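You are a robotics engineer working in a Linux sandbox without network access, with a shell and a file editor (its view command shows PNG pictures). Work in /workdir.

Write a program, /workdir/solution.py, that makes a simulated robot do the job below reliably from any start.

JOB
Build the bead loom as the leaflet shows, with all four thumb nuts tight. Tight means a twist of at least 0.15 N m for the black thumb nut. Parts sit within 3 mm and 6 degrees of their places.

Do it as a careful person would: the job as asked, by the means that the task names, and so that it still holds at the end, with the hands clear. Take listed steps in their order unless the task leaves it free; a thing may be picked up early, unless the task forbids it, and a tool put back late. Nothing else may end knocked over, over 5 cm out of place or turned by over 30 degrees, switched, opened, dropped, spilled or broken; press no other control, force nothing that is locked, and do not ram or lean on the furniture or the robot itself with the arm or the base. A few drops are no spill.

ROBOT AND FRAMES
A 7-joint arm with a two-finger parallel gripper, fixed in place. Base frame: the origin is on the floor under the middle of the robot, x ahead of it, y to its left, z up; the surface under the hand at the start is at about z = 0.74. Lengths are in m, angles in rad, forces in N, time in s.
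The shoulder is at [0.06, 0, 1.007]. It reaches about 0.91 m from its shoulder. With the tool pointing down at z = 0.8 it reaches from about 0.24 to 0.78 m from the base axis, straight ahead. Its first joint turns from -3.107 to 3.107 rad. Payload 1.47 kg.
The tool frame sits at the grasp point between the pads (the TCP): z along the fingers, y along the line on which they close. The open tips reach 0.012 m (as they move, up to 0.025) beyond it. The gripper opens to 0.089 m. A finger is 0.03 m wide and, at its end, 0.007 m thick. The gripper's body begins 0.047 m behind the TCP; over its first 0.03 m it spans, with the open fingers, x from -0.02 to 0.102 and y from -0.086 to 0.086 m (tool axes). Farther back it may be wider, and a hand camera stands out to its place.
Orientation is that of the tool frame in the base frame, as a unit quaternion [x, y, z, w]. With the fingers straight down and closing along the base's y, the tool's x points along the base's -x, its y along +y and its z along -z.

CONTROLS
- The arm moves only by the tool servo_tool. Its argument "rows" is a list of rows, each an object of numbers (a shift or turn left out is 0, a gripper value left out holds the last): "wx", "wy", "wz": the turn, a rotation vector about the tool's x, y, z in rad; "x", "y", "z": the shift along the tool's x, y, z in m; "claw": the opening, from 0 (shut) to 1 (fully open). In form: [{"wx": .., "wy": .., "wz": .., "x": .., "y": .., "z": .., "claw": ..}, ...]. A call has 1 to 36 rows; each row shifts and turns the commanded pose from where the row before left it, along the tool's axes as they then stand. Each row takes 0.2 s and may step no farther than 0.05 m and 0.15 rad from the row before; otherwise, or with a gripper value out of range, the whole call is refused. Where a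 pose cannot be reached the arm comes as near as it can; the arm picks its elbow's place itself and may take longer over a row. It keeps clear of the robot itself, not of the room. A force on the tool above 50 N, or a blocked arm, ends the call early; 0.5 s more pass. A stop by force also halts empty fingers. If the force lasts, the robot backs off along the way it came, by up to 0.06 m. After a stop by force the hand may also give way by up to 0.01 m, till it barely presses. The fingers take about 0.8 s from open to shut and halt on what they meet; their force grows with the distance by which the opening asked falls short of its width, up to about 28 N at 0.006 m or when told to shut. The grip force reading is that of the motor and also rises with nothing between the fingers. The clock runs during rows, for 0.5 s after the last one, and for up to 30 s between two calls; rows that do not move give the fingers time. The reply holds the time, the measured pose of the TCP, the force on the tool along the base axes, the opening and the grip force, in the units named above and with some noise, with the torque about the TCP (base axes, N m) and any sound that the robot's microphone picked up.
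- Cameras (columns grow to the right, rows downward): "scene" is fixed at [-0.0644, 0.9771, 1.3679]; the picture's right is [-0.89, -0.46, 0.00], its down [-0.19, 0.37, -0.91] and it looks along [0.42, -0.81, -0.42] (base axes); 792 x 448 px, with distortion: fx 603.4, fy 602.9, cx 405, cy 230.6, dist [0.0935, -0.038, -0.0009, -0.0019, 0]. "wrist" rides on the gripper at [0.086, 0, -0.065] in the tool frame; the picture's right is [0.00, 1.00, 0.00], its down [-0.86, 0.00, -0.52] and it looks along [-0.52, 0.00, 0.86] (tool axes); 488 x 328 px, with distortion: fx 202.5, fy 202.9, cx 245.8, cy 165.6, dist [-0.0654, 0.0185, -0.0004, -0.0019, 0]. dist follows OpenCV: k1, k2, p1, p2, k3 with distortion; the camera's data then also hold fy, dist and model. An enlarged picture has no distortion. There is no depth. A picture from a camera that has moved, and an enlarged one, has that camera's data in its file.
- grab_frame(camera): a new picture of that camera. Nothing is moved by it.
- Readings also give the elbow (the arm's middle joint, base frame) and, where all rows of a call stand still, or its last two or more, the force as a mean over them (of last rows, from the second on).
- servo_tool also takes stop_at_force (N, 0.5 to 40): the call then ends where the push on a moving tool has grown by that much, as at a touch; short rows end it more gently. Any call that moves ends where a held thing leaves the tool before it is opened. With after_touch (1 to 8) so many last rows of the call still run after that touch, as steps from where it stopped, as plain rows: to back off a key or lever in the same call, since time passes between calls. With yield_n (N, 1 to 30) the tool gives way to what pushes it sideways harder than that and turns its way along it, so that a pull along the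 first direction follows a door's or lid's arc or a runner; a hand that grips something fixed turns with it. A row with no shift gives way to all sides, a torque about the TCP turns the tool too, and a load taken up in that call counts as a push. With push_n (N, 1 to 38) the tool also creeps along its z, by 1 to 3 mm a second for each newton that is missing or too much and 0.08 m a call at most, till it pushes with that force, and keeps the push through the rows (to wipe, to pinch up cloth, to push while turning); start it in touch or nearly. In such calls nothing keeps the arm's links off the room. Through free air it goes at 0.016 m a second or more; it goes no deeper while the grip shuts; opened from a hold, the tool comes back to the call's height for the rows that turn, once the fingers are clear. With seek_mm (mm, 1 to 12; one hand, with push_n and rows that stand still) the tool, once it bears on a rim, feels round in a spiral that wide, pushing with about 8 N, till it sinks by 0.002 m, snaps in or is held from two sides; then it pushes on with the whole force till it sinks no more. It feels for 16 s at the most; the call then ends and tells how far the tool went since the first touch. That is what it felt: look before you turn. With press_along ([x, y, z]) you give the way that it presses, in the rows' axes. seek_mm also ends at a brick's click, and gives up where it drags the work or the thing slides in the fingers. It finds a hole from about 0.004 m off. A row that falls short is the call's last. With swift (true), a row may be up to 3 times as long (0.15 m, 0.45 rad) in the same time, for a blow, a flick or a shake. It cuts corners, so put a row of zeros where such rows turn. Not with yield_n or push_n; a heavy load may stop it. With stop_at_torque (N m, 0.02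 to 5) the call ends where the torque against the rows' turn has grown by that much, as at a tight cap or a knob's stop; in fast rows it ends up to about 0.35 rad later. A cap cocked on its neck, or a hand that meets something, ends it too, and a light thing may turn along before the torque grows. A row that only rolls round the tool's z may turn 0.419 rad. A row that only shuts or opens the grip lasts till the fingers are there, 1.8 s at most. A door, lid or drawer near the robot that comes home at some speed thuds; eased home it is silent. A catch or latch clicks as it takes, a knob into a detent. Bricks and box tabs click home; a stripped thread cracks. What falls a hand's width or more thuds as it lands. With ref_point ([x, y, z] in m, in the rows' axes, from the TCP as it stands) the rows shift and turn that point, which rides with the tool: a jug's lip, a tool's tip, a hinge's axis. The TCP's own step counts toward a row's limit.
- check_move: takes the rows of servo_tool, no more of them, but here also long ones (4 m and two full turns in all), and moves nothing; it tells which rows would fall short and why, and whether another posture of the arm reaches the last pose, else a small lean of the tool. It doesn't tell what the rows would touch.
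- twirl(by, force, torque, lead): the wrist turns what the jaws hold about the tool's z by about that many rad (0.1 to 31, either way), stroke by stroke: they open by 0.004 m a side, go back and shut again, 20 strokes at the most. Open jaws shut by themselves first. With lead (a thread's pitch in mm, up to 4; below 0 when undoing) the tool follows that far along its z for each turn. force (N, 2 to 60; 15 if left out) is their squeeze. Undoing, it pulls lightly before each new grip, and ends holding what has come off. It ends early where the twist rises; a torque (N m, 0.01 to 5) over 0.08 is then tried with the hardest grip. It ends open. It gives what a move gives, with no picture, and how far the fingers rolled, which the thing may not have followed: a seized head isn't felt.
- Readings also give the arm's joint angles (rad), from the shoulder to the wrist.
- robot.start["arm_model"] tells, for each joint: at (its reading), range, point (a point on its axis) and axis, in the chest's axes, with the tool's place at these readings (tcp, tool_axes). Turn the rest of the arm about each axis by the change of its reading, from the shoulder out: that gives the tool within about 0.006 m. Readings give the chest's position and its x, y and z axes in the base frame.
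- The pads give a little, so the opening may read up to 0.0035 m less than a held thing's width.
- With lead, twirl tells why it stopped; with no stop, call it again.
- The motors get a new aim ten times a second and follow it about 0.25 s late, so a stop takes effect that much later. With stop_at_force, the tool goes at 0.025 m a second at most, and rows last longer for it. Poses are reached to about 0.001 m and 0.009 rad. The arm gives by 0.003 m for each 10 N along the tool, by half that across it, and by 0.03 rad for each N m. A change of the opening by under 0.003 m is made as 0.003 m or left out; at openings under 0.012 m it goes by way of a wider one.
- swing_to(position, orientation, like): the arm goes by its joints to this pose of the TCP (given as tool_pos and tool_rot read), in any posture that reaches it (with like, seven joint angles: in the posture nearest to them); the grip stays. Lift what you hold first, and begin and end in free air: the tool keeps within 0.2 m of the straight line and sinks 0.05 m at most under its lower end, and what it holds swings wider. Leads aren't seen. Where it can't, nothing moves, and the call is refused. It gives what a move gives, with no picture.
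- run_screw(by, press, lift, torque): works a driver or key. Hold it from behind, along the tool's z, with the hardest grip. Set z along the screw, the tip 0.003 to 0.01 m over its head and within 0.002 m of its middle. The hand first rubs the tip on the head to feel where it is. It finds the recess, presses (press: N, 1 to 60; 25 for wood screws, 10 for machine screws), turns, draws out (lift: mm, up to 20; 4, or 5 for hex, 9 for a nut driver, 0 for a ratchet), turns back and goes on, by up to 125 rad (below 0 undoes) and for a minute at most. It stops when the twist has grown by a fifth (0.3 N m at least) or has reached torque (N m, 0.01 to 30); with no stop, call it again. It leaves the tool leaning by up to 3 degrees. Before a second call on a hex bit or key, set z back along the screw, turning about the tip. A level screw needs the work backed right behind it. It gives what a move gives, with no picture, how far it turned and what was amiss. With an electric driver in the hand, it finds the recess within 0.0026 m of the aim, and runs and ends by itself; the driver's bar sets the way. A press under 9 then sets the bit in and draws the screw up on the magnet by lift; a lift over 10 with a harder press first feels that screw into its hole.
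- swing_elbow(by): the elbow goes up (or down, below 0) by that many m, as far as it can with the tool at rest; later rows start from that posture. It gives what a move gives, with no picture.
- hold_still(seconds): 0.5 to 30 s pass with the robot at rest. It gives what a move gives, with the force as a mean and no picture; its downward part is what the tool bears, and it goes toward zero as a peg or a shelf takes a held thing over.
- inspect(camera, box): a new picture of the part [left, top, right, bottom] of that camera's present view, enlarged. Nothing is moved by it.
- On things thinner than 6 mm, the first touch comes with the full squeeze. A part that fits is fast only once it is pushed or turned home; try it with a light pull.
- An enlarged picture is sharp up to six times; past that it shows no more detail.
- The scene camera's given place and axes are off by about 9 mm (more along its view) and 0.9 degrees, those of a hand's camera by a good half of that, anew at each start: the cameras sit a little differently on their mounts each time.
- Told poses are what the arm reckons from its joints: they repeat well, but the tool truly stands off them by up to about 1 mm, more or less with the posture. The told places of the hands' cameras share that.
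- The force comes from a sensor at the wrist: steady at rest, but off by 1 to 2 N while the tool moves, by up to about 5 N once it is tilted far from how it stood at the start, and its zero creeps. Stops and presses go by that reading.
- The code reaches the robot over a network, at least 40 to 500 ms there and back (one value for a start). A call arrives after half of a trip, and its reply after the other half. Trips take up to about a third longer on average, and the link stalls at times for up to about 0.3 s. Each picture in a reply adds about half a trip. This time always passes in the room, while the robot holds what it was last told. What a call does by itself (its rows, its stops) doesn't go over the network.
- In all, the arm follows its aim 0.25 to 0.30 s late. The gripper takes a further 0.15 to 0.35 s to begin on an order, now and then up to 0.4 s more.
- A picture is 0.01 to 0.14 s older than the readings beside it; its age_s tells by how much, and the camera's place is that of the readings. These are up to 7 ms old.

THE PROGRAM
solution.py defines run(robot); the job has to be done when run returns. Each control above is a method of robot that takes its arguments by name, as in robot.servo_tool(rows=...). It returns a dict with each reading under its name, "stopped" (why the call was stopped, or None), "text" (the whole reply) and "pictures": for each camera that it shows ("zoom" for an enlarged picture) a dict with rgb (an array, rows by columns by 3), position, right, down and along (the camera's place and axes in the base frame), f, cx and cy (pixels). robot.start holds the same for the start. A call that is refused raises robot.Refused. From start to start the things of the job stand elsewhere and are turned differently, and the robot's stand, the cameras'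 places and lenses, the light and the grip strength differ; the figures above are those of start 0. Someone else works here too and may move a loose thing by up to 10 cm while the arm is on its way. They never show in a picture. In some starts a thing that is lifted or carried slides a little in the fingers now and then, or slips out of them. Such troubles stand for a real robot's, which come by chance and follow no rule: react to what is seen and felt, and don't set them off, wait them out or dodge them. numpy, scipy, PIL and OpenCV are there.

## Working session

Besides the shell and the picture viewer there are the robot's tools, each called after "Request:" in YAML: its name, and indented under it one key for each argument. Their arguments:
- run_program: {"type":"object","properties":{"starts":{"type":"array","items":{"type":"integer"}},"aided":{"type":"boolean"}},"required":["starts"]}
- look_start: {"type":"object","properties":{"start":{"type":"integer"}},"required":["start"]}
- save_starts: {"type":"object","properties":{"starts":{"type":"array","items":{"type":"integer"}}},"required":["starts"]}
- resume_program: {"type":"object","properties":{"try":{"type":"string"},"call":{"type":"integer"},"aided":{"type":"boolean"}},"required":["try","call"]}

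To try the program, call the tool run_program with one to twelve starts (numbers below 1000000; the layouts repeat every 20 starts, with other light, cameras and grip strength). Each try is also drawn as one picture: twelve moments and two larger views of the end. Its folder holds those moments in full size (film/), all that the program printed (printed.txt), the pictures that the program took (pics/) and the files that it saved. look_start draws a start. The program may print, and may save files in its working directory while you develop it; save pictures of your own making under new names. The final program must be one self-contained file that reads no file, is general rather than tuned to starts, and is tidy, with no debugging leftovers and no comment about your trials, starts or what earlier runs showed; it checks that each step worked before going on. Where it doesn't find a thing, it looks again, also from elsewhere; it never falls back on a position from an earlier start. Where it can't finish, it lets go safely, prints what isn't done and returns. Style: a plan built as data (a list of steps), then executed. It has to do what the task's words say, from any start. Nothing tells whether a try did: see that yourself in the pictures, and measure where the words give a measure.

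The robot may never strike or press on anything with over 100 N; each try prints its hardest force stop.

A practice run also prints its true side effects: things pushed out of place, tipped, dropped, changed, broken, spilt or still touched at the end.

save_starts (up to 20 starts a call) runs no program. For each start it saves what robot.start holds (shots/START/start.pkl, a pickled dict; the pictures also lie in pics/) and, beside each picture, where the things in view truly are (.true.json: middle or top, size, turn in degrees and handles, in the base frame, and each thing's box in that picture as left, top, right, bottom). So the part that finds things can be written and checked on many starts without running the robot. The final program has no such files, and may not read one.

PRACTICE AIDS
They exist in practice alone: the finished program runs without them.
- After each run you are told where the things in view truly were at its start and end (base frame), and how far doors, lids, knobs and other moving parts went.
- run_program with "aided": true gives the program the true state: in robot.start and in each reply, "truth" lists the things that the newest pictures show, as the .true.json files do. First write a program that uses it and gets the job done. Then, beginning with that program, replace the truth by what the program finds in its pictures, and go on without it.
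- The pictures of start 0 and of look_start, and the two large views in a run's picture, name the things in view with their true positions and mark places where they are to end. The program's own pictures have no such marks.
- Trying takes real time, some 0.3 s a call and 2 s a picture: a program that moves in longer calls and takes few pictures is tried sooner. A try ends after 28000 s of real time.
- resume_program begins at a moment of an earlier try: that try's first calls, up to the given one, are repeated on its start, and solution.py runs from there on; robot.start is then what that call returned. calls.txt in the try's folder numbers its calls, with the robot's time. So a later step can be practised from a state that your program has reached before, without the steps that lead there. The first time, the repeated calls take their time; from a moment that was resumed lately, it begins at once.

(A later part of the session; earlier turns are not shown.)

Request:
run_program:
  starts: [90,91,92,93,94,95,96,97,98,99,100,101]

```text
start 90: the program ran to its end; ended at 1362 s after 378 calls; force stops 0; side effects: none; picture: runs/018_start90/film.png
truly, at the start (base frame, m): loom bed middle [0.504, -0.107, 0.773], turned 96.0 degrees; loom post middle [0.429, 0.259, 0.767], turned 92.0 degrees; loom post middle [0.418, 0.17, 0.767], turned 91.0 degrees; warp roller middle [0.478, 0.231, 0.755], turned -179.0 degrees; red warp comb middle [0.547, 0.217, 0.776], turned 1.0 degrees; reel pin middle [0.548, 0.132, 0.774], turned -89.0 degrees; red thread reel middle [0.484, 0.109, 0.76], turned 120.0 degrees; loom post middle [0.425, -0.399, 0.767], turned -97.0 degrees; loom post middle [0.364, -0.282, 0.762], turned -23.0 degrees; warp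 roller middle [0.484, -0.417, 0.755], turned 173.0 degrees; red warp comb middle [0.551, -0.44, 0.776], turned -7.0 degrees; reel pin middle [0.54, -0.524, 0.774], turned -97.0 degrees; white thread reel middle [0.42, -0.461, 0.76], turned -5.0 degrees; black thumb nut middle [0.38, 0.266, 0.753], turned 133.0 degrees; black thumb nut middle [0.375, 0.19, 0.753], turned 164.0 degrees; black thumb nut middle [0.354, -0.361, 0.753], turned -65.0 degrees
truly, at the end (base frame, m): loom bed middle [0.496, -0.104, 0.773], turned 95.0 degrees; loom post middle [0.444, 0.032, 0.774], turned 95.0 degrees; loom post middle [0.523, 0.039, 0.774], turned 95.0 degrees; warp roller middle [0.485, 0.029, 0.785], turned 95.0 degrees; red warp comb middle [0.487, -0.01, 0.777], turned -85.0 degrees; reel pin middle [0.45, -0.144, 0.773], turned -123.0 degrees; red thread reel middle [0.449, -0.145, 0.773], turned 86.0 degrees; loom post middle [0.47, -0.248, 0.774], turned -84.0 degrees; loom post middle [0.549, -0.241, 0.774], turned -85.0 degrees; warp roller middle [0.51, -0.237, 0.785], turned -85.0 degrees; red warp comb middle [0.505, -0.199, 0.777], turned 95.0 degrees; reel pin middle [0.443, -0.074, 0.773], turned -55.0 degrees; white thread reel middle [0.443, -0.074, 0.773], turned 29.0 degrees; black thumb nut middle [0.443, 0.039, 0.805], turned -3.0 degrees; black thumb nut middle [0.522, 0.047, 0.805], turned 122.0 degrees; black thumb nut middle [0.55, -0.248, 0.805], turned -67.0 degrees
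The loom is built.

start 91: the program ran to its end; ended at 1541 s after 424 calls; force stops 0; side effects: none; picture: runs/018_start91/film.png
truly, at the start (base frame, m): loom bed middle [0.494, -0.113, 0.773], turned -91.0 degrees; loom post middle [0.363, 0.159, 0.767], turned 177.0 degrees; loom post middle [0.526, 0.203, 0.767], turned 94.0 degrees; warp roller middle [0.486, 0.256, 0.755], turned 178.0 degrees; red warp comb middle [0.554, 0.239, 0.776], turned -2.0 degrees; reel pin middle [0.551, 0.154, 0.774], turned -92.0 degrees; red thread reel middle [0.376, -0.002, 0.755], turned -44.0 degrees; loom post middle [0.39, -0.417, 0.767], turned 124.0 degrees; loom post middle [0.349, -0.266, 0.762], turned 169.0 degrees; warp roller middle [0.485, -0.415, 0.755], turned -175.0 degrees; red warp comb middle [0.555, -0.424, 0.776], turned 5.0 degrees; reel pin middle [0.562, -0.509, 0.774], turned -85.0 degrees; white thread reel middle [0.438, -0.507, 0.76], turned 85.0 degrees; black thumb nut middle [0.367, 0.27, 0.753], turned -92.0 degrees; black thumb nut middle [0.365, 0.2, 0.753], turned -92.0 degrees; black thumb nut middle [0.343, -0.317, 0.748], turned -148.0 degrees
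truly, at the end (base frame, m): loom bed middle [0.489, -0.111, 0.773], turned -93.0 degrees; loom post middle [0.455, 0.031, 0.774], turned 87.0 degrees; loom post middle [0.535, 0.027, 0.774], turned 87.0 degrees; warp roller middle [0.496, 0.022, 0.785], turned 87.0 degrees; red warp comb middle [0.493, -0.016, 0.777], turned -92.0 degrees; reel pin middle [0.54, -0.078, 0.773], turned -107.0 degrees; red thread reel middle [0.541, -0.079, 0.773], turned -47.0 degrees; loom post middle [0.522, -0.255, 0.774], turned -93.0 degrees; loom post middle [0.442, -0.251, 0.774], turned -93.0 degrees; warp roller middle [0.483, -0.245, 0.785], turned -93.0 degrees; red warp comb middle [0.485, -0.206, 0.777], turned 87.0 degrees; reel pin middle [0.537, -0.149, 0.773], turned -63.0 degrees; white thread reel middle [0.537, -0.149, 0.773], turned 129.0 degrees; black thumb nut middle [0.535, 0.035, 0.805], turned -141.0 degrees; black thumb nut middle [0.455, 0.038, 0.805], turned -143.0 degrees; black thumb nut middle [0.442, -0.257, 0.805], turned -154.0 degrees
The loom is built.

start 92: the program ran to its end; ended at 1349 s after 380 calls; force stops 0; side effects: none; picture: runs/018_start92/film.png
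truly, at the start (base frame, m): loom bed middle [0.497, 0.321, 0.773], turned -43.0 degrees; loom post middle [0.177, 0.552, 0.767], turned -111.0 degrees; loom post middle [0.289, 0.37, 0.762], turned 0.0 degrees; warp roller middle [0.244, 0.583, 0.755], turned -135.0 degrees; red warp comb middle [0.303, 0.621, 0.776], turned 45.0 degrees; reel pin middle [0.363, 0.561, 0.774], turned -45.0 degrees; red thread reel middle [0.278, 0.445, 0.76], turned -164.0 degrees; loom post middle [0.656, 0.198, 0.762], turned -135.0 degrees; loom post middle [0.701, -0.031, 0.767], turned -67.0 degrees; warp roller middle [0.696, 0.111, 0.755], turned -139.0 degrees; red warp comb middle [0.758, 0.144, 0.776], turned 41.0 degrees; reel pin middle [0.813, 0.08, 0.774], turned -49.0 degrees; white thread reel middle [0.738, 0.024, 0.76], turned 65.0 degrees; black thumb nut middle [0.238, 0.518, 0.753], turned 173.0 degrees; black thumb nut middle [0.202, 0.456, 0.753], turned -45.0 degrees; black thumb nut middle [0.537, 0.088, 0.748], turned -142.0 degrees
truly, at the end (base frame, m): loom bed middle [0.498, 0.322, 0.773], turned -43.0 degrees; loom post middle [0.422, 0.447, 0.774], turned 137.0 degrees; loom post middle [0.367, 0.388, 0.774], turned 137.0 degrees; warp roller middle [0.4, 0.412, 0.785], turned 137.0 degrees; red warp comb middle [0.428, 0.387, 0.777], turned -43.0 degrees; reel pin middle [0.506, 0.383, 0.773], turned -58.0 degrees; red thread reel middle [0.506, 0.383, 0.773], turned -177.0 degrees; loom post middle [0.574, 0.197, 0.774], turned -43.0 degrees; loom post middle [0.628, 0.255, 0.774], turned -43.0 degrees; warp roller middle [0.595, 0.23, 0.785], turned -43.0 degrees; red warp comb middle [0.568, 0.257, 0.777], turned 137.0 degrees; reel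 pin middle [0.557, 0.335, 0.773], turned -29.0 degrees; white thread reel middle [0.556, 0.335, 0.773], turned 100.0 degrees; black thumb nut middle [0.416, 0.452, 0.805], turned 130.0 degrees; black thumb nut middle [0.362, 0.393, 0.805], turned -91.0 degrees; black thumb nut middle [0.579, 0.192, 0.805], turned 98.0 degrees
The loom is built.

start 93: the program ran to its end; ended at 1480 s after 372 calls; force stops 0; side effects: none; picture: runs/018_start93/film.png
truly, at the start (base frame, m): loom bed middle [0.555, 0.381, 0.773], turned -37.0 degrees; loom post middle [0.326, 0.405, 0.762], turned -64.0 degrees; loom post middle [0.275, 0.544, 0.767], turned 135.0 degrees; warp roller middle [0.275, 0.63, 0.755], turned -135.0 degrees; red warp comb middle [0.334, 0.668, 0.776], turned 45.0 degrees; reel pin middle [0.394, 0.608, 0.774], turned -45.0 degrees; red thread reel middle [0.311, 0.504, 0.76], turned 18.0 degrees; loom post middle [0.662, 0.084, 0.767], turned -175.0 degrees; loom post middle [0.693, 0.047, 0.767], turned -11.0 degrees; warp roller middle [0.722, 0.16, 0.755], turned -135.0 degrees; red warp comb middle [0.782, 0.197, 0.776], turned 45.0 degrees; reel pin middle [0.841, 0.137, 0.774], turned -45.0 degrees; white thread reel middle [0.81, 0.074, 0.76], turned 139.0 degrees; black thumb nut middle [0.184, 0.552, 0.753], turned -45.0 degrees; black thumb nut middle [0.234, 0.502, 0.753], turned -45.0 degrees; black thumb nut middle [0.548, 0.147, 0.748], turned -134.0 degrees
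truly, at the end (base frame, m): loom bed middle [0.554, 0.38, 0.773], turned -37.0 degrees; loom post middle [0.417, 0.433, 0.774], turned 143.0 degrees; loom post middle [0.465, 0.497, 0.774], turned 142.0 degrees; warp roller middle [0.447, 0.461, 0.785], turned 143.0 degrees; red warp comb middle [0.478, 0.438, 0.777], turned -37.0 degrees; reel pin middle [0.555, 0.441, 0.773], turned -64.0 degrees; red thread reel middle [0.555, 0.441, 0.773], turned -76.0 degrees; loom post middle [0.643, 0.264, 0.774], turned -37.0 degrees; loom post middle [0.691, 0.328, 0.774], turned -37.0 degrees; warp roller middle [0.661, 0.3, 0.785], turned -37.0 degrees; red warp comb middle [0.629, 0.323, 0.777], turned 143.0 degrees; reel pin middle [0.612, 0.399, 0.773], turned 38.0 degrees; white thread reel middle [0.613, 0.399, 0.773], turned -175.0 degrees; black thumb nut middle [0.459, 0.501, 0.805], turned -76.0 degrees; black thumb nut middle [0.411, 0.437, 0.805], turned -81.0 degrees; black thumb nut middle [0.648, 0.259, 0.805], turned 145.0 degrees
The loom is built.

start 94: the program ran to its end; ended at 1357 s after 386 calls; force stops 0; side effects: none; picture: runs/018_start94/film.png
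truly, at the start (base frame, m): loom bed middle [0.36, 0.332, 0.773], turned -87.0 degrees; loom post middle [0.094, 0.6, 0.767], turned 129.0 degrees; loom post middle [0.201, 0.606, 0.767], turned -42.0 degrees; warp roller middle [0.145, 0.607, 0.755], turned -131.0 degrees; red warp comb middle [0.201, 0.649, 0.776], turned 49.0 degrees; reel pin middle [0.266, 0.593, 0.774], turned -41.0 degrees; red thread reel middle [0.22, 0.54, 0.76], turned -41.0 degrees; loom post middle [0.531, 0.114, 0.767], turned -51.0 degrees; loom post middle [0.638, 0.052, 0.767], turned -135.0 degrees; warp roller middle [0.585, 0.145, 0.755], turned -141.0 degrees; red warp comb middle [0.647, 0.177, 0.776], turned 39.0 degrees; reel pin middle [0.701, 0.112, 0.774], turned -51.0 degrees; white thread reel middle [0.68, 0.077, 0.76], turned 139.0 degrees; black thumb nut middle [0.059, 0.523, 0.753], turned -41.0 degrees; black thumb nut middle [0.117, 0.546, 0.753], turned -55.0 degrees; black thumb nut middle [0.57, -0.024, 0.753], turned 35.0 degrees
truly, at the end (base frame, m): loom bed middle [0.361, 0.328, 0.773], turned -88.0 degrees; loom post middle [0.395, 0.471, 0.774], turned 92.0 degrees; loom post middle [0.315, 0.467, 0.774], turned 92.0 degrees; warp roller middle [0.356, 0.462, 0.785], turned 93.0 degrees; red warp comb middle [0.358, 0.424, 0.777], turned -88.0 degrees; reel pin middle [0.409, 0.365, 0.773], turned -56.0 degrees; red thread reel middle [0.409, 0.366, 0.773], turned -83.0 degrees; loom post middle [0.327, 0.186, 0.774], turned -88.0 degrees; loom post middle [0.406, 0.19, 0.774], turned -88.0 degrees; warp roller middle [0.366, 0.195, 0.785], turned -87.0 degrees; red warp comb middle [0.366, 0.234, 0.777], turned 92.0 degrees; reel pin middle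 [0.413, 0.296, 0.773], turned -43.0 degrees; white thread reel middle [0.413, 0.295, 0.773], turned 160.0 degrees; black thumb nut middle [0.395, 0.478, 0.805], turned -55.0 degrees; black thumb nut middle [0.315, 0.475, 0.805], turned -68.0 degrees; black thumb nut middle [0.407, 0.182, 0.805], turned 113.0 degrees
The loom is built.

start 95: the program ran to its end; ended at 1400 s after 411 calls; force stops 0; side effects: none; picture: runs/018_start95/film.png
truly, at the start (base frame, m): loom bed middle [0.461, -0.022, 0.773], turned -95.0 degrees; loom post middle [0.421, 0.331, 0.767], turned 114.0 degrees; loom post middle [0.426, 0.271, 0.767], turned 86.0 degrees; warp roller middle [0.492, 0.326, 0.755], turned 176.0 degrees; red warp comb middle [0.559, 0.306, 0.776], turned -4.0 degrees; reel pin middle [0.553, 0.221, 0.774], turned -94.0 degrees; red thread reel middle [0.51, 0.23, 0.76], turned -115.0 degrees; loom post middle [0.422, -0.281, 0.767], turned 166.0 degrees; loom post middle [0.406, -0.406, 0.767], turned -141.0 degrees; warp roller middle [0.475, -0.302, 0.755], turned -180.0 degrees; red warp comb middle [0.544, -0.317, 0.776], turned 0.0 degrees; reel pin middle [0.544, -0.402, 0.774], turned -90.0 degrees; white thread reel middle [0.346, -0.411, 0.76], turned 99.0 degrees; black thumb nut middle [0.373, 0.344, 0.753], turned -94.0 degrees; black thumb nut middle [0.368, 0.275, 0.753], turned -94.0 degrees; black thumb nut middle [0.346, -0.265, 0.753], turned -58.0 degrees
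truly, at the end (base frame, m): loom bed middle [0.461, -0.021, 0.773], turned -95.0 degrees; loom post middle [0.513, 0.116, 0.774], turned 85.0 degrees; loom post middle [0.434, 0.122, 0.774], turned 85.0 degrees; warp roller middle [0.474, 0.112, 0.785], turned 85.0 degrees; red warp comb middle [0.47, 0.073, 0.777], turned -95.0 degrees; reel pin middle [0.514, 0.01, 0.773], turned -125.0 degrees; red thread reel middle [0.514, 0.009, 0.773], turned -117.0 degrees; loom post middle [0.41, -0.158, 0.774], turned -95.0 degrees; loom post middle [0.489, -0.165, 0.774], turned -95.0 degrees; warp roller middle [0.451, -0.154, 0.785], turned -95.0 degrees; red warp comb middle [0.454, -0.116, 0.777], turned 85.0 degrees; reel pin middle [0.508, -0.06, 0.773], turned -38.0 degrees; white thread reel middle [0.508, -0.059, 0.773], turned 108.0 degrees; black thumb nut middle [0.514, 0.123, 0.805], turned -133.0 degrees; black thumb nut middle [0.434, 0.13, 0.805], turned -113.0 degrees; black thumb nut middle [0.409, -0.165, 0.805], turned -8.0 degrees
The loom is built.

start 96: the program ran to its end; ended at 1460 s after 438 calls; force stops 0; side effects: none; picture: runs/018_start96/film.png
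truly, at the start (base frame, m): loom bed middle [0.511, -0.176, 0.773], turned -99.0 degrees; loom post middle [0.37, 0.004, 0.762], turned 155.0 degrees; loom post middle [0.533, 0.029, 0.762], turned 170.0 degrees; warp roller middle [0.477, 0.202, 0.755], turned 179.0 degrees; red warp comb middle [0.546, 0.186, 0.776], turned -1.0 degrees; reel pin middle [0.545, 0.101, 0.774], turned -91.0 degrees; red thread reel middle [0.475, 0.102, 0.76], turned -91.0 degrees; loom post middle [0.418, -0.44, 0.767], turned -91.0 degrees; loom post middle [0.488, -0.565, 0.767], turned 169.0 degrees; warp roller middle [0.48, -0.451, 0.755], turned 179.0 degrees; red warp comb middle [0.548, -0.468, 0.776], turned -1.0 degrees; reel pin middle [0.546, -0.553, 0.774], turned -91.0 degrees; white thread reel middle [0.436, -0.573, 0.76], turned 125.0 degrees; black thumb nut middle [0.38, 0.211, 0.753], turned 165.0 degrees; black thumb nut middle [0.371, 0.155, 0.753], turned -81.0 degrees; black thumb nut middle [0.372, -0.492, 0.753], turned -70.0 degrees
truly, at the end (base frame, m): loom bed middle [0.508, -0.177, 0.773], turned -100.0 degrees; loom post middle [0.571, -0.044, 0.774], turned 80.0 degrees; loom post middle [0.492, -0.031, 0.774], turned 81.0 degrees; warp roller middle [0.53, -0.045, 0.785], turned 81.0 degrees; red warp comb middle [0.524, -0.084, 0.777], turned -100.0 degrees; reel pin middle [0.563, -0.15, 0.773], turned -114.0 degrees; red thread reel middle [0.564, -0.15, 0.773], turned -101.0 degrees; loom post middle [0.445, -0.309, 0.774], turned -100.0 degrees; loom post middle [0.524, -0.323, 0.774], turned -100.0 degrees; warp roller middle [0.487, -0.309, 0.785], turned -100.0 degrees; red warp comb middle [0.493, -0.27, 0.777], turned 80.0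 degrees; reel pin middle [0.552, -0.219, 0.773], turned -73.0 degrees; white thread reel middle [0.551, -0.219, 0.773], turned 160.0 degrees; black thumb nut middle [0.572, -0.037, 0.805], turned 107.0 degrees; black thumb nut middle [0.493, -0.024, 0.805], turned -141.0 degrees; black thumb nut middle [0.444, -0.316, 0.805], turned -65.0 degrees
The loom is built.

start 97: the program ran to its end; ended at 1416 s after 419 calls; force stops 0; side effects: none; picture: runs/018_start97/film.png
truly, at the start (base frame, m): loom bed middle [0.443, -0.151, 0.773], turned 178.0 degrees; loom post middle [0.422, 0.256, 0.767], turned 16.0 degrees; loom post middle [0.412, 0.186, 0.767], turned 72.0 degrees; warp roller middle [0.489, 0.226, 0.755], turned 179.0 degrees; red warp comb middle [0.558, 0.21, 0.776], turned -1.0 degrees; reel pin middle [0.556, 0.125, 0.774], turned -91.0 degrees; red thread reel middle [0.471, 0.127, 0.76], turned -15.0 degrees; loom post middle [0.411, -0.349, 0.767], turned -49.0 degrees; loom post middle [0.331, -0.431, 0.767], turned 55.0 degrees; warp roller middle [0.47, -0.39, 0.755], turned 175.0 degrees; red warp comb middle [0.537, -0.411, 0.776], turned -5.0 degrees; reel pin middle [0.529, -0.496, 0.774], turned -95.0 degrees; white thread reel middle [0.392, -0.506, 0.76], turned 29.0 degrees; black thumb nut middle [0.367, 0.216, 0.753], turned -2.0 degrees; black thumb nut middle [0.369, 0.169, 0.753], turned -91.0 degrees; black thumb nut middle [0.47, -0.489, 0.753], turned 131.0 degrees
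truly, at the end (base frame, m): loom bed middle [0.43, -0.152, 0.773], turned 177.0 degrees; loom post middle [0.288, -0.184, 0.774], turned 177.0 degrees; loom post middle [0.292, -0.104, 0.774], turned 177.0 degrees; warp roller middle [0.297, -0.144, 0.785], turned -3.0 degrees; red warp comb middle [0.335, -0.147, 0.777], turned 177.0 degrees; reel pin middle [0.393, -0.2, 0.773], turned -132.0 degrees; red thread reel middle [0.463, -0.204, 0.773], turned -56.0 degrees; loom post middle [0.574, -0.119, 0.774], turned -3.0 degrees; loom post middle [0.569, -0.199, 0.774], turned -3.0 degrees; warp roller middle [0.565, -0.158, 0.785], turned 177.0 degrees; red warp comb middle [0.525, -0.157, 0.777], turned -3.0 degrees; reel pin middle [0.463, -0.203, 0.773], turned -78.0 degrees; white thread reel middle [0.393, -0.2, 0.773], turned 55.0 degrees; black thumb nut middle [0.285, -0.104, 0.805], turned -51.0 degrees; black thumb nut middle [0.58, -0.12, 0.805], turned -161.0 degrees; black thumb nut middle [0.576, -0.2, 0.805], turned 173.0 degrees
The loom is built.

start 98: the program ran to its end; ended at 1511 s after 428 calls; force stops 0; side effects: none; picture: runs/018_start98/film.png
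truly, at the start (base frame, m): loom bed middle [0.455, 0.43, 0.773], turned -41.0 degrees; loom post middle [0.108, 0.631, 0.767], turned 18.0 degrees; loom post middle [0.172, 0.568, 0.767], turned 135.0 degrees; warp roller middle [0.173, 0.654, 0.755], turned -135.0 degrees; red warp comb middle [0.232, 0.692, 0.776], turned 45.0 degrees; reel pin middle [0.292, 0.631, 0.774], turned -45.0 degrees; red thread reel middle [0.23, 0.592, 0.76], turned 143.0 degrees; loom post middle [0.516, 0.207, 0.763], turned -151.0 degrees; loom post middle [0.571, 0.066, 0.767], turned -95.0 degrees; warp roller middle [0.635, 0.194, 0.755], turned -140.0 degrees; red warp comb middle [0.697, 0.226, 0.776], turned 40.0 degrees; reel pin middle [0.751, 0.161, 0.774], turned -50.0 degrees; white thread reel middle [0.698, 0.116, 0.76], turned -50.0 degrees; black thumb nut middle [0.081, 0.576, 0.753], turned -45.0 degrees; black thumb nut middle [0.152, 0.511, 0.753], turned 22.0 degrees; black thumb nut middle [0.537, 0.125, 0.753], turned -50.0 degrees
truly, at the end (base frame, m): loom bed middle [0.454, 0.427, 0.773], turned -41.0 degrees; loom post middle [0.373, 0.549, 0.774], turned 139.0 degrees; loom post middle [0.321, 0.489, 0.774], turned 139.0 degrees; warp roller middle [0.353, 0.514, 0.785], turned 139.0 degrees; red warp comb middle [0.382, 0.489, 0.777], turned -41.0 degrees; reel pin middle [0.46, 0.487, 0.773], turned -43.0 degrees; red thread reel middle [0.46, 0.487, 0.773], turned 117.0 degrees; loom post middle [0.534, 0.304, 0.774], turned -41.0 degrees; loom post middle [0.586, 0.365, 0.774], turned -41.0 degrees; warp roller middle [0.555, 0.34, 0.785], turned -41.0 degrees; red warp comb middle [0.526, 0.365, 0.777], turned 139.0 degrees; reel pin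 middle [0.513, 0.441, 0.773], turned -11.0 degrees; white thread reel middle [0.513, 0.441, 0.773], turned -1.0 degrees; black thumb nut middle [0.368, 0.554, 0.805], turned -87.0 degrees; black thumb nut middle [0.316, 0.493, 0.805], turned -7.0 degrees; black thumb nut middle [0.592, 0.36, 0.805], turned -50.0 degrees
The loom is built.

start 99: the program ran to its end; ended at 1323 s after 383 calls; force stops 0; side effects: none; picture: runs/018_start99/film.png
truly, at the start (base frame, m): loom bed middle [0.46, 0.221, 0.773], turned 173.0 degrees; loom post middle [0.196, 0.482, 0.767], turned -48.0 degrees; loom post middle [0.252, 0.445, 0.767], turned -153.0 degrees; warp roller middle [0.248, 0.515, 0.755], turned -138.0 degrees; red warp comb middle [0.31, 0.55, 0.776], turned 42.0 degrees; reel pin middle [0.366, 0.486, 0.774], turned -48.0 degrees; red thread reel middle [0.298, 0.405, 0.76], turned 53.0 degrees; loom post middle [0.63, 0.023, 0.767], turned -52.0 degrees; loom post middle [0.56, -0.007, 0.767], turned -50.0 degrees; warp roller middle [0.685, 0.053, 0.755], turned -142.0 degrees; red warp comb middle [0.748, 0.083, 0.776], turned 38.0 degrees; reel pin middle [0.8, 0.016, 0.774], turned -52.0 degrees; white thread reel middle [0.745, -0.027, 0.76], turned -52.0 degrees; black thumb nut middle [0.153, 0.443, 0.753], turned -48.0 degrees; black thumb nut middle [0.221, 0.373, 0.753], turned 123.0 degrees; black thumb nut middle [0.695, -0.086, 0.753], turned 62.0 degrees
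truly, at the end (base frame, m): loom bed middle [0.455, 0.217, 0.773], turned 172.0 degrees; loom post middle [0.31, 0.197, 0.774], turned 172.0 degrees; loom post middle [0.321, 0.275, 0.774], turned 172.0 degrees; warp roller middle [0.323, 0.235, 0.785], turned 172.0 degrees; red warp comb middle [0.361, 0.23, 0.777], turned -8.0 degrees; reel pin middle [0.483, 0.163, 0.773], turned -76.0 degrees; red thread reel middle [0.484, 0.163, 0.773], turned 14.0 degrees; loom post middle [0.601, 0.237, 0.774], turned -8.0 degrees; loom post middle [0.59, 0.158, 0.774], turned -8.0 degrees; warp roller middle [0.588, 0.199, 0.785], turned -7.0 degrees; red warp comb middle [0.549, 0.204, 0.777], turned 172.0 degrees; reel pin middle [0.414, 0.173, 0.774], turned -21.0 degrees; white thread reel middle [0.414, 0.174, 0.773], turned -31.0 degrees; black thumb nut middle [0.303, 0.197, 0.805], turned -149.0 degrees; black thumb nut middle [0.314, 0.277, 0.805], turned 103.0 degrees; black thumb nut middle [0.596, 0.158, 0.805], turned 85.0 degrees
The loom is built.

start 100: the program ran to its end; ended at 2065 s after 720 calls; force stops 0; side effects: none; picture: runs/018_start100/film.png
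truly, at the start (base frame, m): loom bed middle [0.526, -0.124, 0.773], turned -94.0 degrees; loom post middle [0.423, 0.25, 0.767], turned -90.0 degrees; loom post middle [0.366, 0.028, 0.762], turned -35.0 degrees; warp roller middle [0.484, 0.24, 0.755], turned -180.0 degrees; red warp comb middle [0.553, 0.225, 0.776], turned 0.0 degrees; reel pin middle [0.553, 0.14, 0.774], turned -90.0 degrees; red thread reel middle [0.426, 0.136, 0.76], turned -162.0 degrees; loom post middle [0.401, -0.415, 0.767], turned 170.0 degrees; loom post middle [0.415, -0.504, 0.767], turned -178.0 degrees; warp roller middle [0.485, -0.4, 0.755], turned -180.0 degrees; red warp comb middle [0.553, -0.415, 0.776], turned 0.0 degrees; reel pin middle [0.553, -0.5, 0.774], turned -90.0 degrees; white thread reel middle [0.358, -0.263, 0.755], turned -91.0 degrees; black thumb nut middle [0.38, 0.281, 0.753], turned -104.0 degrees; black thumb nut middle [0.366, 0.168, 0.753], turned 136.0 degrees; black thumb nut middle [0.357, -0.466, 0.753], turned -163.0 degrees
truly, at the end (base frame, m): loom bed middle [0.523, -0.124, 0.773], turned -93.0 degrees; loom post middle [0.571, 0.014, 0.774], turned 87.0 degrees; loom post middle [0.491, 0.019, 0.774], turned 87.0 degrees; warp roller middle [0.532, 0.009, 0.785], turned 87.0 degrees; red warp comb middle [0.528, -0.029, 0.777], turned -93.0 degrees; reel pin middle [0.575, -0.092, 0.773], turned -108.0 degrees; red thread reel middle [0.575, -0.091, 0.773], turned 135.0 degrees; loom post middle [0.476, -0.263, 0.774], turned -93.0 degrees; loom post middle [0.556, -0.267, 0.774], turned -93.0 degrees; warp roller middle [0.515, -0.258, 0.785], turned -93.0 degrees; red warp comb middle [0.518, -0.218, 0.777], turned 87.0 degrees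; reel pin middle [0.571, -0.162, 0.773], turned -63.0 degrees; white thread reel middle [0.57, -0.162, 0.773], turned -63.0 degrees; black thumb nut middle [0.571, 0.022, 0.805], turned 143.0 degrees; black thumb nut middle [0.491, 0.026, 0.805], turned 88.0 degrees; black thumb nut middle [0.475, -0.269, 0.805], turned 155.0 degrees
Stopped: the reel cannot be found
Not done: white reel

start 101: the program ran to its end; ended at 1720 s after 604 calls; force stops 0; side effects: none; picture: runs/018_start101/film.png
truly, at the start (base frame, m): loom bed middle [0.42, 0.319, 0.773], turned -38.0 degrees; loom post middle [0.11, 0.576, 0.767], turned -30.0 degrees; loom post middle [0.172, 0.497, 0.767], turned 135.0 degrees; warp roller middle [0.173, 0.583, 0.755], turned -135.0 degrees; red warp comb middle [0.232, 0.621, 0.776], turned 45.0 degrees; reel pin middle [0.292, 0.561, 0.774], turned -45.0 degrees; red thread reel middle [0.243, 0.511, 0.76], turned -45.0 degrees; loom post middle [0.571, 0.071, 0.767], turned -38.0 degrees; loom post middle [0.681, -0.002, 0.767], turned -107.0 degrees; warp roller middle [0.617, 0.113, 0.755], turned -128.0 degrees; red warp comb middle [0.671, 0.157, 0.776], turned 52.0 degrees; reel pin middle [0.738, 0.105, 0.774], turned -38.0 degrees; white thread reel middle [0.694, 0.066, 0.76], turned -80.0 degrees; black thumb nut middle [0.081, 0.537, 0.753], turned -165.0 degrees; black thumb nut middle [0.131, 0.456, 0.753], turned -45.0 degrees; black thumb nut middle [0.569, -0.017, 0.753], turned -8.0 degrees
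truly, at the end (base frame, m): loom bed middle [0.416, 0.316, 0.773], turned -38.0 degrees; loom post middle [0.33, 0.434, 0.774], turned 142.0 degrees; loom post middle [0.281, 0.372, 0.774], turned 142.0 degrees; warp roller middle [0.311, 0.398, 0.785], turned 142.0 degrees; red warp comb middle [0.341, 0.375, 0.777], turned -38.0 degrees; reel pin middle [0.419, 0.376, 0.773], turned -72.0 degrees; red thread reel middle [0.419, 0.376, 0.773], turned -84.0 degrees; loom post middle [0.502, 0.197, 0.774], turned -38.0 degrees; loom post middle [0.552, 0.26, 0.774], turned -38.0 degrees; warp roller middle [0.522, 0.234, 0.785], turned -38.0 degrees; red warp comb middle [0.491, 0.257, 0.777], turned 142.0 degrees; reel pin middle [0.474, 0.334, 0.773], turned -9.0 degrees; white thread reel middle [0.473, 0.333, 0.773], turned -44.0 degrees; black thumb nut middle [0.324, 0.439, 0.805], turned 98.0 degrees; black thumb nut middle [0.275, 0.376, 0.805], turned -68.0 degrees; black thumb nut middle [0.557, 0.256, 0.805], turned -55.0 degrees
The loom is built.
```

```bash
cd /workdir; for s in 90 91 92 93 94 95 96 97 98 99 100 101; do echo "--- $s"; grep -E "MISHAP|STOP|doubts|tug|tangled|no viewpoint" runs/018_start$s/log.txt | cut -c1-170 | head -14; done
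```

```text
--- 90
--- 91
068   MISHAP the comb does not go into its place None 1239.1
--- 92
121 review doubts comb 2
--- 93
057   MISHAP the thumb nut has moved None 973.7
--- 94
042   MISHAP the thumb nut is not in the fingers [0.12 0.55 0.75] 315.1
--- 95
028   STOP stopped in row 3: the held thing left the tool; the commanded pose is now the measured one [ 0.49 -0.17  0.86] [-0.5   0.13  0.13  2.22 -0.04  0.8  -0.26] 0.02
028   MISHAP the post is not in the fingers [ 0.49 -0.17  0.84] 209.7
069   MISHAP the thumb nut is not in the fingers [ 0.37 -0.35  0.75] 928.7
--- 96
079   MISHAP the pin may not be seated [ 0.55 -0.21  0.77] 1244.7
--- 97
039   MISHAP the roller may not be seated [ 0.3  -0.15  0.78] 341.5
--- 98
076   MISHAP the pin may not be seated [0.46 0.49 0.77] 1244.0
--- 99
--- 100
121 review doubts white reel
194   MISHAP the reel is not in the fingers [ 0.55 -0.37  0.76] 1746.3
--- 101
090   MISHAP the pin may not be seated [0.42 0.38 0.77] 1267.5
131   STOP stopped in row 9: the force on the tool changed by as much as was asked; the commanded pose now lies on the row's line, as far along as the tool got [0.42 0.38
131   MISHAP stopped in row 9: the force on the tool changed by as much as was asked; the commanded pose now lies on the row's line, as far along as the tool got [0.42 0.
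```

View /workdir/runs/018_start100/film.png

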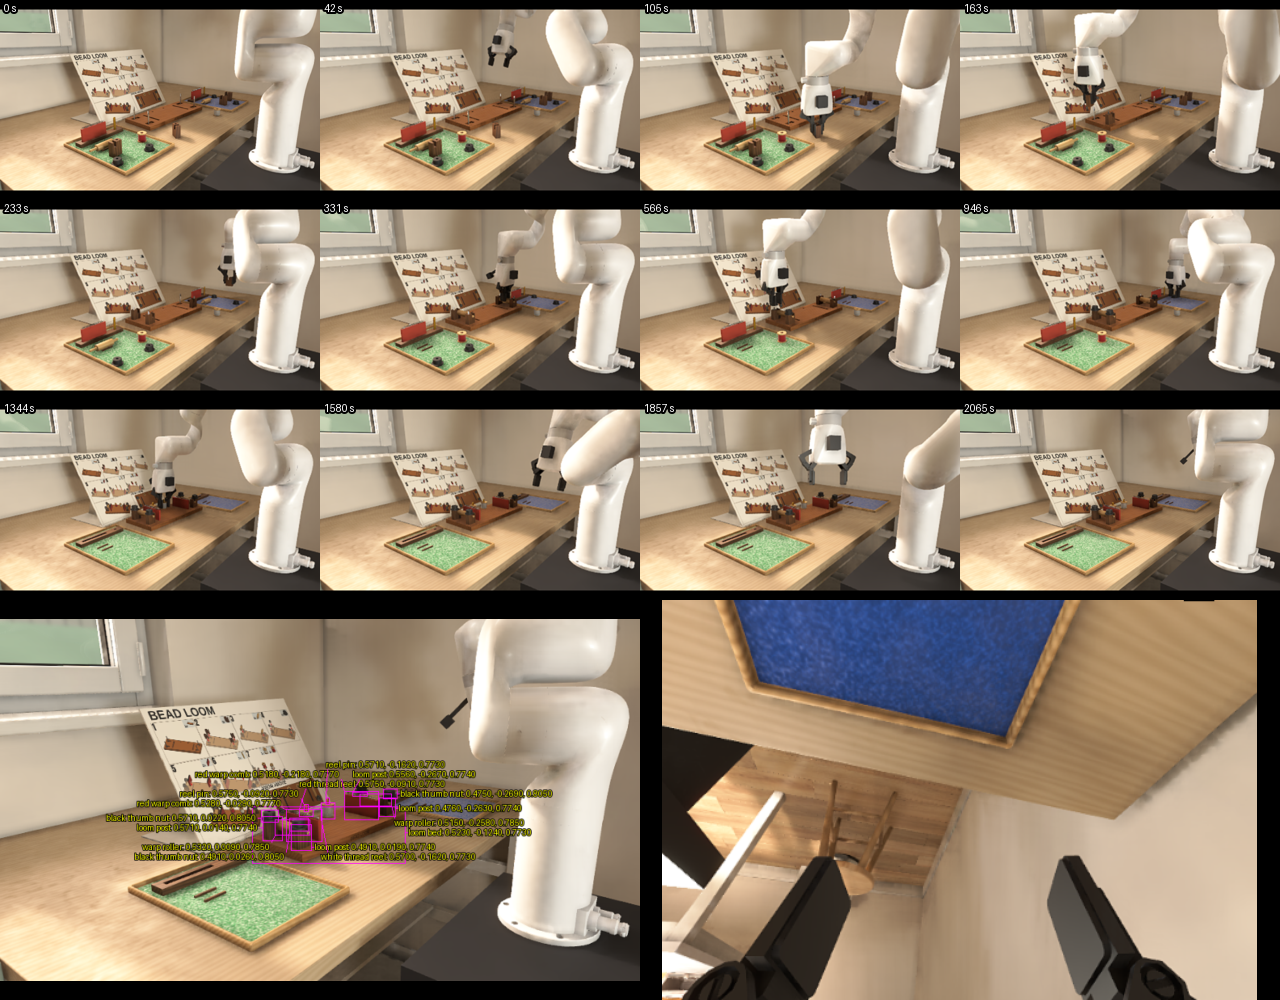

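```bash
cd /workdir && grep -n "== white reel" -A75 runs/018_start100/log.txt | cut -c1-190 | head -110
```

```text
250:== white reel 1316.5
251-086   move True rest 0 0 cost 1.2 0.1 0.1 width 0.03 0.044 0.038
252-086   seen 0.47 [-0.12  0.3  -0.02] polar [-0.   -0.    0.06] joints [-0.51 -0.04 -0.21  2.48 -0.01  0.7   0.07]
253-087   grip 30.7 error [-0.52 -0.41 -0.42] [0.3, 0.6, 0.7]
254-087   held 0.65 best 0.70 [-0.24  1.25 -0.48] [-0.52 -0.08  0.2 ]
255-087    bed 0.86 [ 0.18 -0.2   0.22] [0.05 0.05 0.14]
256-088   held 0.83 best 0.83 [-0.06  0.24  0.11] [-0.04 -0.01  0.  ]
257-088    bed 0.78 [-0.28 -0.16 -0.07] [0.01 0.02 0.02]
258-089   above [ 0.09 -0.46 -1.05]
259-089   way in 49.0 None [0.5, 0.5, 0.6]
260-089   bear 4.0 0.2 [-0.1, 0.6, 1.5] True
261-089    bed 0.72 [ 0.2  -0.05  0.02] [ 0.   -0.01 -0.15]
262-089   seated 0.74 free 0.73 [0.69 0.16 0.24]
263-== review 1350.7
264-091   relocate 0.88 [ 0.14  0.46 -0.58] [-0.17  0.01  0.05]
265-091   seated 0.66 free 0.67 [0.36 0.35 0.76]
266-094   seated 0.70 free 0.69 [ 0.24 -0.21  0.82]
267-097   seated 0.67 free 0.67 [0.15 0.14 0.44]
268-100   seated 0.74 free 0.72 [1.55 1.05 7.33]
269-103   seated 0.67 free 0.66 [ 0.36 -0.08  0.48]
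270-106   seated 0.63 free 0.63 [1.25 0.54 0.5 ]
271-109   seated 0.61 free 0.78 [1.12 1.21 6.34]
272-112   seated 0.77 free 0.80 [0.95 0.54 0.85]
273-115   seated 0.64 free 0.81 [0.57 2.6  2.71]
274-118   seated 0.84 free 0.79 [0.46 3.44 2.54]
275-121 review doubts white reel
276-121   relocate 0.88 [-0.05 -0.15  0.15] [ 0.04 -0.04 -0.03]
277-121    bed 0.80 [-0.09 -0.28  0.14] [ 0.06 -0.03 -0.05]
278-121   suspect reel 0.507 [ 570.22 -161.78  773.49] 0.414
279-124   suspect reel 0.177 [564.46  64.76 753.31] 0.046
280-127   suspect reel 0.15 [ 554.44 -365.72  764.96] 0.121
281-130    bed 0.82 [-0.1   0.07  0.1 ] [ 0.01 -0.06  0.04]
282-130   suspect reel 0.149 [541.63  16.15 769.64] 0.058
283-136   relocate 0.82 [-0.02  0.18 -0.25] [-0.11  0.03  0.03]
284-136   suspect reel 0.236 [ 286.62 -114.3   820.67] 0.031
285-139   suspect reel 0.16 [274.57 184.23 805.76] 0.021
286-142   suspect reel 0.129 [281.64  74.25 810.26] 0.029
287-156   relocate 0.75 [ 0.08  0.06 -0.06] [-0.03 -0.06 -0.03]
288-156   suspect reel 0.146 [250.09 -73.89 774.5 ] 0.035
289-159   suspect reel 0.112 [255.21  -5.7  779.18] 0.057
290-162   suspect reel 0.098 [ 244.72 -105.89  763.37] 0.045
291-176   relocate 0.81 [ 0.04  0.03 -0.12] [-0.04 -0.02  0.04]
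292-176   suspect reel 0.187 [290.91 186.37 810.25] 0.031
293-179   suspect reel 0.11 [258.85  18.75 784.8 ] 0.034
294-193   adopt reel 0.121 [ 554.34 -369.2   755.88] up [-0.97  0.06 -0.22] red 0.302
295:== white reel 1698.1
296-193   move False rest 1 1 cost 0.7 2.9 0.2 width 0.03 0.044 0.038
297-193   seen 0.12 [0. 0. 0.] polar [-0.22  0.12  0.94] joints [-0.54  0.73 -0.03  1.31 -0.2   1.24  1.09]
298-194   grip 0.0 error [ 0.71  0.13 -2.95] [1.5, 1.6, 3.6]
299-194   MISHAP the reel is not in the fingers [ 0.55 -0.37  0.76] 1746.3
300-194   relocate 0.75 [ 0.14 -0.12  0.14] [ 0.03 -0.05 -0.1 ]
301-194    bed 0.83 [-0.26  0.01  0.25] [0.06 0.02 0.07]
302-194   suspect reel 0.353 [ 570.63 -163.17  775.61] 0.414
303-197   suspect reel 0.183 [ 712.31 -269.17  749.48] 0.022
304-203   relocate 0.82 [ 0.11  0.07 -0.34] [-0.03  0.03  0.04]
305-203   suspect reel 0.144 [275.71 185.69 808.36] 0.023
306-206   suspect reel 0.138 [281.32  74.08 810.24] 0.028
307-209   suspect reel 0.137 [ 257.59 -250.69  769.3 ] 0.038
308-223   relocate 0.76 [ 0.01 -0.11 -0.02] [-0.03 -0.05 -0.06]
309-223   suspect reel 0.236 [ 318.25 -387.87  794.26] 0.034
310-226   suspect reel 0.21 [ 591.61 -396.85  778.9 ] 0.038
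311-240   relocate 0.79 [ 0.06  0.17 -0.13] [-0.02  0.02  0.05]
312-240   suspect reel 0.207 [ 451.12 -563.17  757.38] 0.022
313-243   suspect reel 0.158 [266.98 195.35 776.25] 0.037
314-246   suspect reel 0.104 [ 302.08 -367.43  751.17] 0.034
315-249   suspect reel 0.096 [ 306.25 -502.52  756.25] 0.034
316-263 END 2064.7 ['white reel']
```

```bash
cd /workdir && for s in 96 98 101; do echo "--- $s"; grep -n "== pin" -A22 runs/018_start$s/log.txt | grep -E "==|bear|seated|MISHAP|claim|held|adopt|suspect|move" | cut -c1-170 | head -30; done
```

```text
--- 96
203:== pin 1 1132.5
204-071   move True rest 0 0 cost 0.5 0.0 0.0 width 0.008 0.022 0.016
207-072   held 1.00 best 1.00 [ 0.47  0.12 -0.1 ] [ 0.09  0.37 -0.  ]
209-073   held 0.92 best 0.92 [ 0.08  0.73 -0.07] [-0.14 -0.05 -0.  ]
213-074   bear 4.0 11.4 [0.2, 0.7, -0.1] True
214-074   bear 10 10.9 [0.0, 0.7, 0.0] True
215-074   seek -0.4 stopped in row 4: it sank and bears again, or is held from two sides; the commanded pose is now the measured one 1163.5
216-074   bear 3.0 -0.4 [-0.1, 0.4, 0.0] True
218-074   seated 0.89 free 0.89 [0.18 0.38 0.05]
219:== pin 2 1172.3
220-076   move True rest 0 0 cost 0.5 0.4 0.4 width 0.008 0.022 0.016
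223-077   held 1.00 best 1.00 [-0.07  0.41 -0.03] [0.02 0.15 0.  ]
225-078   held 1.00 best 1.00 [ 0.06 -0.05  0.01] [0.01 0.12 0.  ]
229-079   bear 4.0 12.1 [0.0, 0.6, -0.2] True
230-079   bear 10 12.1 [-0.2, 1.0, 0.2] True
232-079   bear 3.0 10.1 [0.0, 1.1, -0.1] True
233-079   bear 10 9.4 [0.4, 0.5, -0.2] True
235-079   bear 3.0 6.1 [-0.1, 0.7, 0.0] True
236-079   bear 10 4.7 [0.4, 0.5, -1.0] True
238-079   MISHAP the pin may not be seated [ 0.55 -0.21  0.77] 1244.7
241-079   suspect pin 0.372 [ 565.13 -216.13  759.13] 0.457
--- 98
204:== pin 1 1172.1
205-071   move True rest 0 0 cost 0.5 0.0 0.0 width 0.008 0.022 0.016
208-072   held 1.00 best 1.00 [-0.2  -0.91 -0.06] [0.01 0.14 0.  ]
210-073   held 1.00 best 1.00 [ 0.14  0.16 -0.04] [ 0.01  0.   -0.  ]
214-074   bear 4.0 12.4 [-0.7, -0.6, 1.1] True
215-074   bear 10 12.0 [-0.2, -0.3, 1.1] True
217-074   bear 3.0 8.9 [-0.7, -0.2, 0.9] True
218-074   bear 10 7.6 [-0.5, -0.5, 0.8] True
219-074   seek 0.1 stopped in row 4: it sank and bears again, or is held from two sides; the commanded pose is now the measured one 1235.8
220-074   bear 3.0 0.1 [-0.5, -0.5, 0.9] True
222-074   seated 0.14 free 0.25 [1.85 4.75 4.94]
223-076   MISHAP the pin may not be seated [0.46 0.49 0.77] 1244.0
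226-076   suspect pin 0.36 [453.93 500.18 757.76] 0.326
249:== pin 2 1383.5
250-094   move True rest 0 0 cost 1.0 0.0 0.0 width 0.008 0.022 0.016
253-095   held 0.97 best 0.97 [ 0.74 -0.37  0.04] [ 0.07  0.09 -0.  ]
255-096   held 0.97 best 0.97 [-0.17 -0.33  0.15] [ 0.02 -0.08 -0.  ]
259-097   bear 4.0 0.3 [-0.9, -0.5, 1.3] True
261-097   seated 0.85 free 0.84 [0.2  0.43 0.56]
262-== red reel 1415.9
263-099   move True rest 0 0 cost 1.3 0.0 0.0 width 0.03 0.044 0.038
266-100   held 0.85 best 0.85 [-0.79 -0.62 -0.14] [-0.03 -0.1   0.  ]
268-101   held 0.83 best 0.83 [0.62 0.01 0.21] [-0.03 -0.04 -0.  ]
--- 101
206:== pin 1 1153.2
208-071   suspect pin 0.151 [737.31 104.06 782.88] 0.2
209-074   adopt pin 0.2 [736.8  104.39 773.99] up [-0.  0.  1.] red 0.0
210-085   move True rest 0 0 cost 0.5 0.0 0.0 width 0.008 0.022 0.016
213-086   held 1.00 best 1.00 [-0.16 -0.47 -0.02] [-0.03  0.06  0.  ]
215-087   held 1.00 best 1.00 [-0.79 -0.4  -0.09] [-0.06  0.1   0.  ]
219-088   bear 4.0 10.3 [-0.1, -0.2, -1.2] True
220-088   bear 10 10.0 [0.1, 0.3, -0.8] True
222-088   bear 3.0 -2.5 [0.9, -2.0, 0.3] True
224-088   seated 0.44 free 0.86 [ 1.58 -0.13  5.11]
225-090   MISHAP the pin may not be seated [0.42 0.38 0.77] 1267.5
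228-090   suspect pin 0.153 [419.11 378.12 784.31] 0.143
252:== pin 2 1600.4
253-173   move True rest 0 0 cost 0.5 0.0 0.0 width 0.008 0.022 0.016
256-174   held 0.95 best 0.95 [-0.75 -0.31 -0.03] [-0.03 -0.08 -0.  ]
258-175   held 0.92 best 0.92 [ 0.44 -0.47  0.07] [ 0.   -0.03  0.  ]
262-176   bear 4.0 0.2 [0.6, 0.0, -0.3] True
264-176   seated 0.79 free 0.80 [0.1  0.28 0.52]
265-== red reel 1635.9
266-178   move True rest 0 0 cost 1.2 0.1 0.1 width 0.03 0.044 0.038
269-179   held 0.88 best 0.88 [-0.27 -0.96 -0.28] [ 0.18 -0.11 -0.  ]
271-180   held 0.85 best 0.85 [-0.12  0.1  -0.12] [ 0.14 -0.12 -0.  ]
```

```bash
cd /workdir && sed -n 219,262p runs/018_start96/log.txt | cut -c1-230; echo; sed -n 204,248p runs/018_start98/log.txt | cut -c1-230
```

```text
== pin 2 1172.3
076   move True rest 0 0 cost 0.5 0.4 0.4 width 0.008 0.022 0.016
076   seen 0.40 [ 0.34  0.22 -0.01] polar [ 0.01 -0.17 -0.04] joints [-0.81  0.96 -0.08  1.    0.09  1.01 -0.08]
077   grip 8.1 error [-0.25  0.34 -0.24] [0.7, 0.8, -0.7]
077   held 1.00 best 1.00 [-0.07  0.41 -0.03] [0.02 0.15 0.  ]
077    bed 0.98 [-0.13  0.46 -0.32] [-0.01  0.01  0.04]
078   held 1.00 best 1.00 [ 0.06 -0.05  0.01] [0.01 0.12 0.  ]
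078    bed 0.73 [ 1.35  8.26 -0.16] [0.02 0.07 0.05]
079   above [-0.21  0.51  0.16]
079   way in 16.6 None [0.0, 0.6, -0.7]
079   bear 4.0 12.1 [0.0, 0.6, -0.2] True
079   bear 10 12.1 [-0.2, 1.0, 0.2] True
079   seek 10.0 None 1214.3
079   bear 3.0 10.1 [0.0, 1.1, -0.1] True
079   bear 10 9.4 [0.4, 0.5, -0.2] True
079   seek 6.0 None 1235.0
079   bear 3.0 6.1 [-0.1, 0.7, 0.0] True
079   bear 10 4.7 [0.4, 0.5, -1.0] True
079    bed 0.72 [ 0.32 -0.02  0.39] [ 0.02  0.04 -0.07]
079   MISHAP the pin may not be seated [ 0.55 -0.21  0.77] 1244.7
079   relocate 0.75 [-0.75 -5.43 -0.72] [-0.02 -0.06  0.06]
079    bed 0.78 [-0.82 -3.23  0.6 ] [ 0.    0.01 -0.01]
079   suspect pin 0.372 [ 565.13 -216.13  759.13] 0.457
082   adopt pin 0.457 [ 564.7  -216.56  762.05] up [-1.  0.  0.] red 0.0
085   move False rest 1 1 cost 2.5 0.7 0.5 width 0.055 0.069 0.063
085   seen 0.57 [0.12 0.39 0.01] polar [-0.   -0.01  1.55] joints [-0.39  0.41 -0.02  1.89  0.01  0.84  1.55]
086   grip 54.9 error [0.95 0.4  0.29] [0.2, 0.8, -0.5]
086   held 1.00 best 1.00 [0.09 0.02 0.44] [-0.16  0.04  0.16]
086   set down [0.06 0.4  0.1 ]
086   relocate 0.96 [ 0.36  0.08 -0.49] [ 0.02 -0.03  0.01]
086    bed 0.95 [-0.04  0.03  0.33] [-0.03 -0.06 -0.02]
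086   suspect pin 0.507 [ 476.95 -164.7   762.14] 0.491
089   adopt pin 0.491 [ 476.57 -164.73  762.02] up [-1. -0.  0.] red 0.0
092   move True rest 1 0 cost 3.0 7.1 4.0 width 0.008 0.022 0.016
092   seen 0.42 [-0.35 -0.02 -0.02] polar [ 0.72 -0.5  -0.96] joints [-0.71  0.05 -0.03  2.53  1.36  0.85 -2.39]
093   grip 8.1 error [ 0.73 -0.41 -0.61] [0.2, 0.8, -0.7]
093   held 0.84 best 0.84 [0.8  0.08 0.21] [-0.01 -0.32  0.  ]
093    bed 0.97 [-0.12 -0.47 -0.1 ] [-0.01 -0.   -0.05]
094   held 0.80 best 0.86 [-0.69  0.57  1.5 ] [ 0.03 -2.64 -0.17]
094    bed 0.77 [-0.42 -0.9  -0.07] [-0.01  0.03 -0.06]
095   above [-0.46 -0.55 -0.33]
095   way in 16.3 None [0.6, 0.7, -0.9]
095   bear 4.0 -0.2 [0.7, 0.6, 0.0] True
095    bed 0.77 [0.36 1.11 0.17] [ 0.02 -0.02  0.13]

== pin 1 1172.1
071   move True rest 0 0 cost 0.5 0.0 0.0 width 0.008 0.022 0.016
071   seen 0.43 [-0.07 -0.47 -0.02] polar [ 0.   -0.   -0.09] joints [ 1.22  0.84 -0.    1.16  0.    1.13 -0.09]
072   grip 8.0 error [ 0.35  0.7  -0.02] [-0.5, 0.0, 0.5]
072   held 1.00 best 1.00 [-0.2  -0.91 -0.06] [0.01 0.14 0.  ]
072    bed 0.95 [-0.12 -0.27 -0.23] [ 0.    0.02 -0.03]
073   held 1.00 best 1.00 [ 0.14  0.16 -0.04] [ 0.01  0.   -0.  ]
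073    bed 0.66 [-6.08  4.82 -0.28] [-0.06  0.03 -0.07]
074   above [-0.15 -0.04 -0.36]
074   way in 16.9 None [-0.5, -0.4, 0.2]
074   bear 4.0 12.4 [-0.7, -0.6, 1.1] True
074   bear 10 12.0 [-0.2, -0.3, 1.1] True
074   seek 9.7 None 1219.1
074   bear 3.0 8.9 [-0.7, -0.2, 0.9] True
074   bear 10 7.6 [-0.5, -0.5, 0.8] True
074   seek 0.1 stopped in row 4: it sank and bears again, or is held from two sides; the commanded pose is now the measured one 1235.8
074   bear 3.0 0.1 [-0.5, -0.5, 0.9] True
074    bed 0.66 [ 6.12 -5.08  0.04] [ 0.   -0.03  0.04]
074   seated 0.14 free 0.25 [1.85 4.75 4.94]
076   MISHAP the pin may not be seated [0.46 0.49 0.77] 1244.0
076   relocate 0.86 [-0.14  0.72 -0.27] [-0.06 -0.02  0.05]
076    bed 0.81 [ 0.27 -0.27  0.62] [ 0.02 -0.01  0.05]
076   suspect pin 0.36 [453.93 500.18 757.76] 0.326
079   adopt pin 0.326 [455.04 499.8  761.46] up [-1.    0.03  0.01] red 0.0
082   move False rest 1 1 cost 2.5 1.3 0.5 width 0.055 0.069 0.063
082   seen 0.53 [-0.47  0.24 -0.  ] polar [ 0.03 -0.01  1.55] joints [ 1.08  0.7  -0.26  1.43  0.23  1.03  1.41]
083   grip 54.8 error [ 0.4  -0.79 -0.73] [-0.9, -0.5, 2.9]
083   held 0.94 best 0.94 [ 0.99 -0.02  0.14] [ 0.08  0.03 -0.13]
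083   set down [-0.06  1.24 -0.57]
083   relocate 0.95 [-0.24  0.38 -0.55] [ 0.05  0.01 -0.03]
083    bed 0.90 [ 0.02 -0.14  0.32] [0.01 0.03 0.04]
083   suspect pin 0.369 [453.8  421.7  761.62] 0.418
086   adopt pin 0.418 [453.73 422.74 761.4 ] up [-1. -0. -0.] red 0.0
089   move True rest 1 0 cost 3.5 6.8 6.3 width 0.008 0.022 0.016
089   seen 0.60 [ 0.03 -0.83 -0.04] polar [-0.52 -0.46 -2.3 ] joints [ 1.03  0.29 -0.04  2.13 -1.13  0.62 -1.23]
090   grip 7.6 error [ 0.21  0.13 -0.96] [-0.3, 0.0, 1.4]
090   held 0.96 best 0.96 [-0.16  0.2   0.11] [0.06 0.44 0.07]
090    bed 0.94 [ 0.59 -0.89 -0.02] [-0. -0.  0.]
091   held 0.96 best 0.96 [-0.19 -0.34  0.07] [0.05 0.11 0.06]
091    bed 0.98 [-0.08 -0.28 -0.03] [-0.   -0.   -0.17]
092   above [ 0.29 -0.26 -0.45]
092   way in 17.2 None [-0.5, -0.3, 0.3]
092   bear 4.0 0.2 [-0.3, -0.2, 1.1] True
092    bed 0.94 [-0.16  0.41 -0.1 ] [0.   0.03 0.09]
092   seated 0.83 free 0.80 [0.33 0.04 0.72]
```

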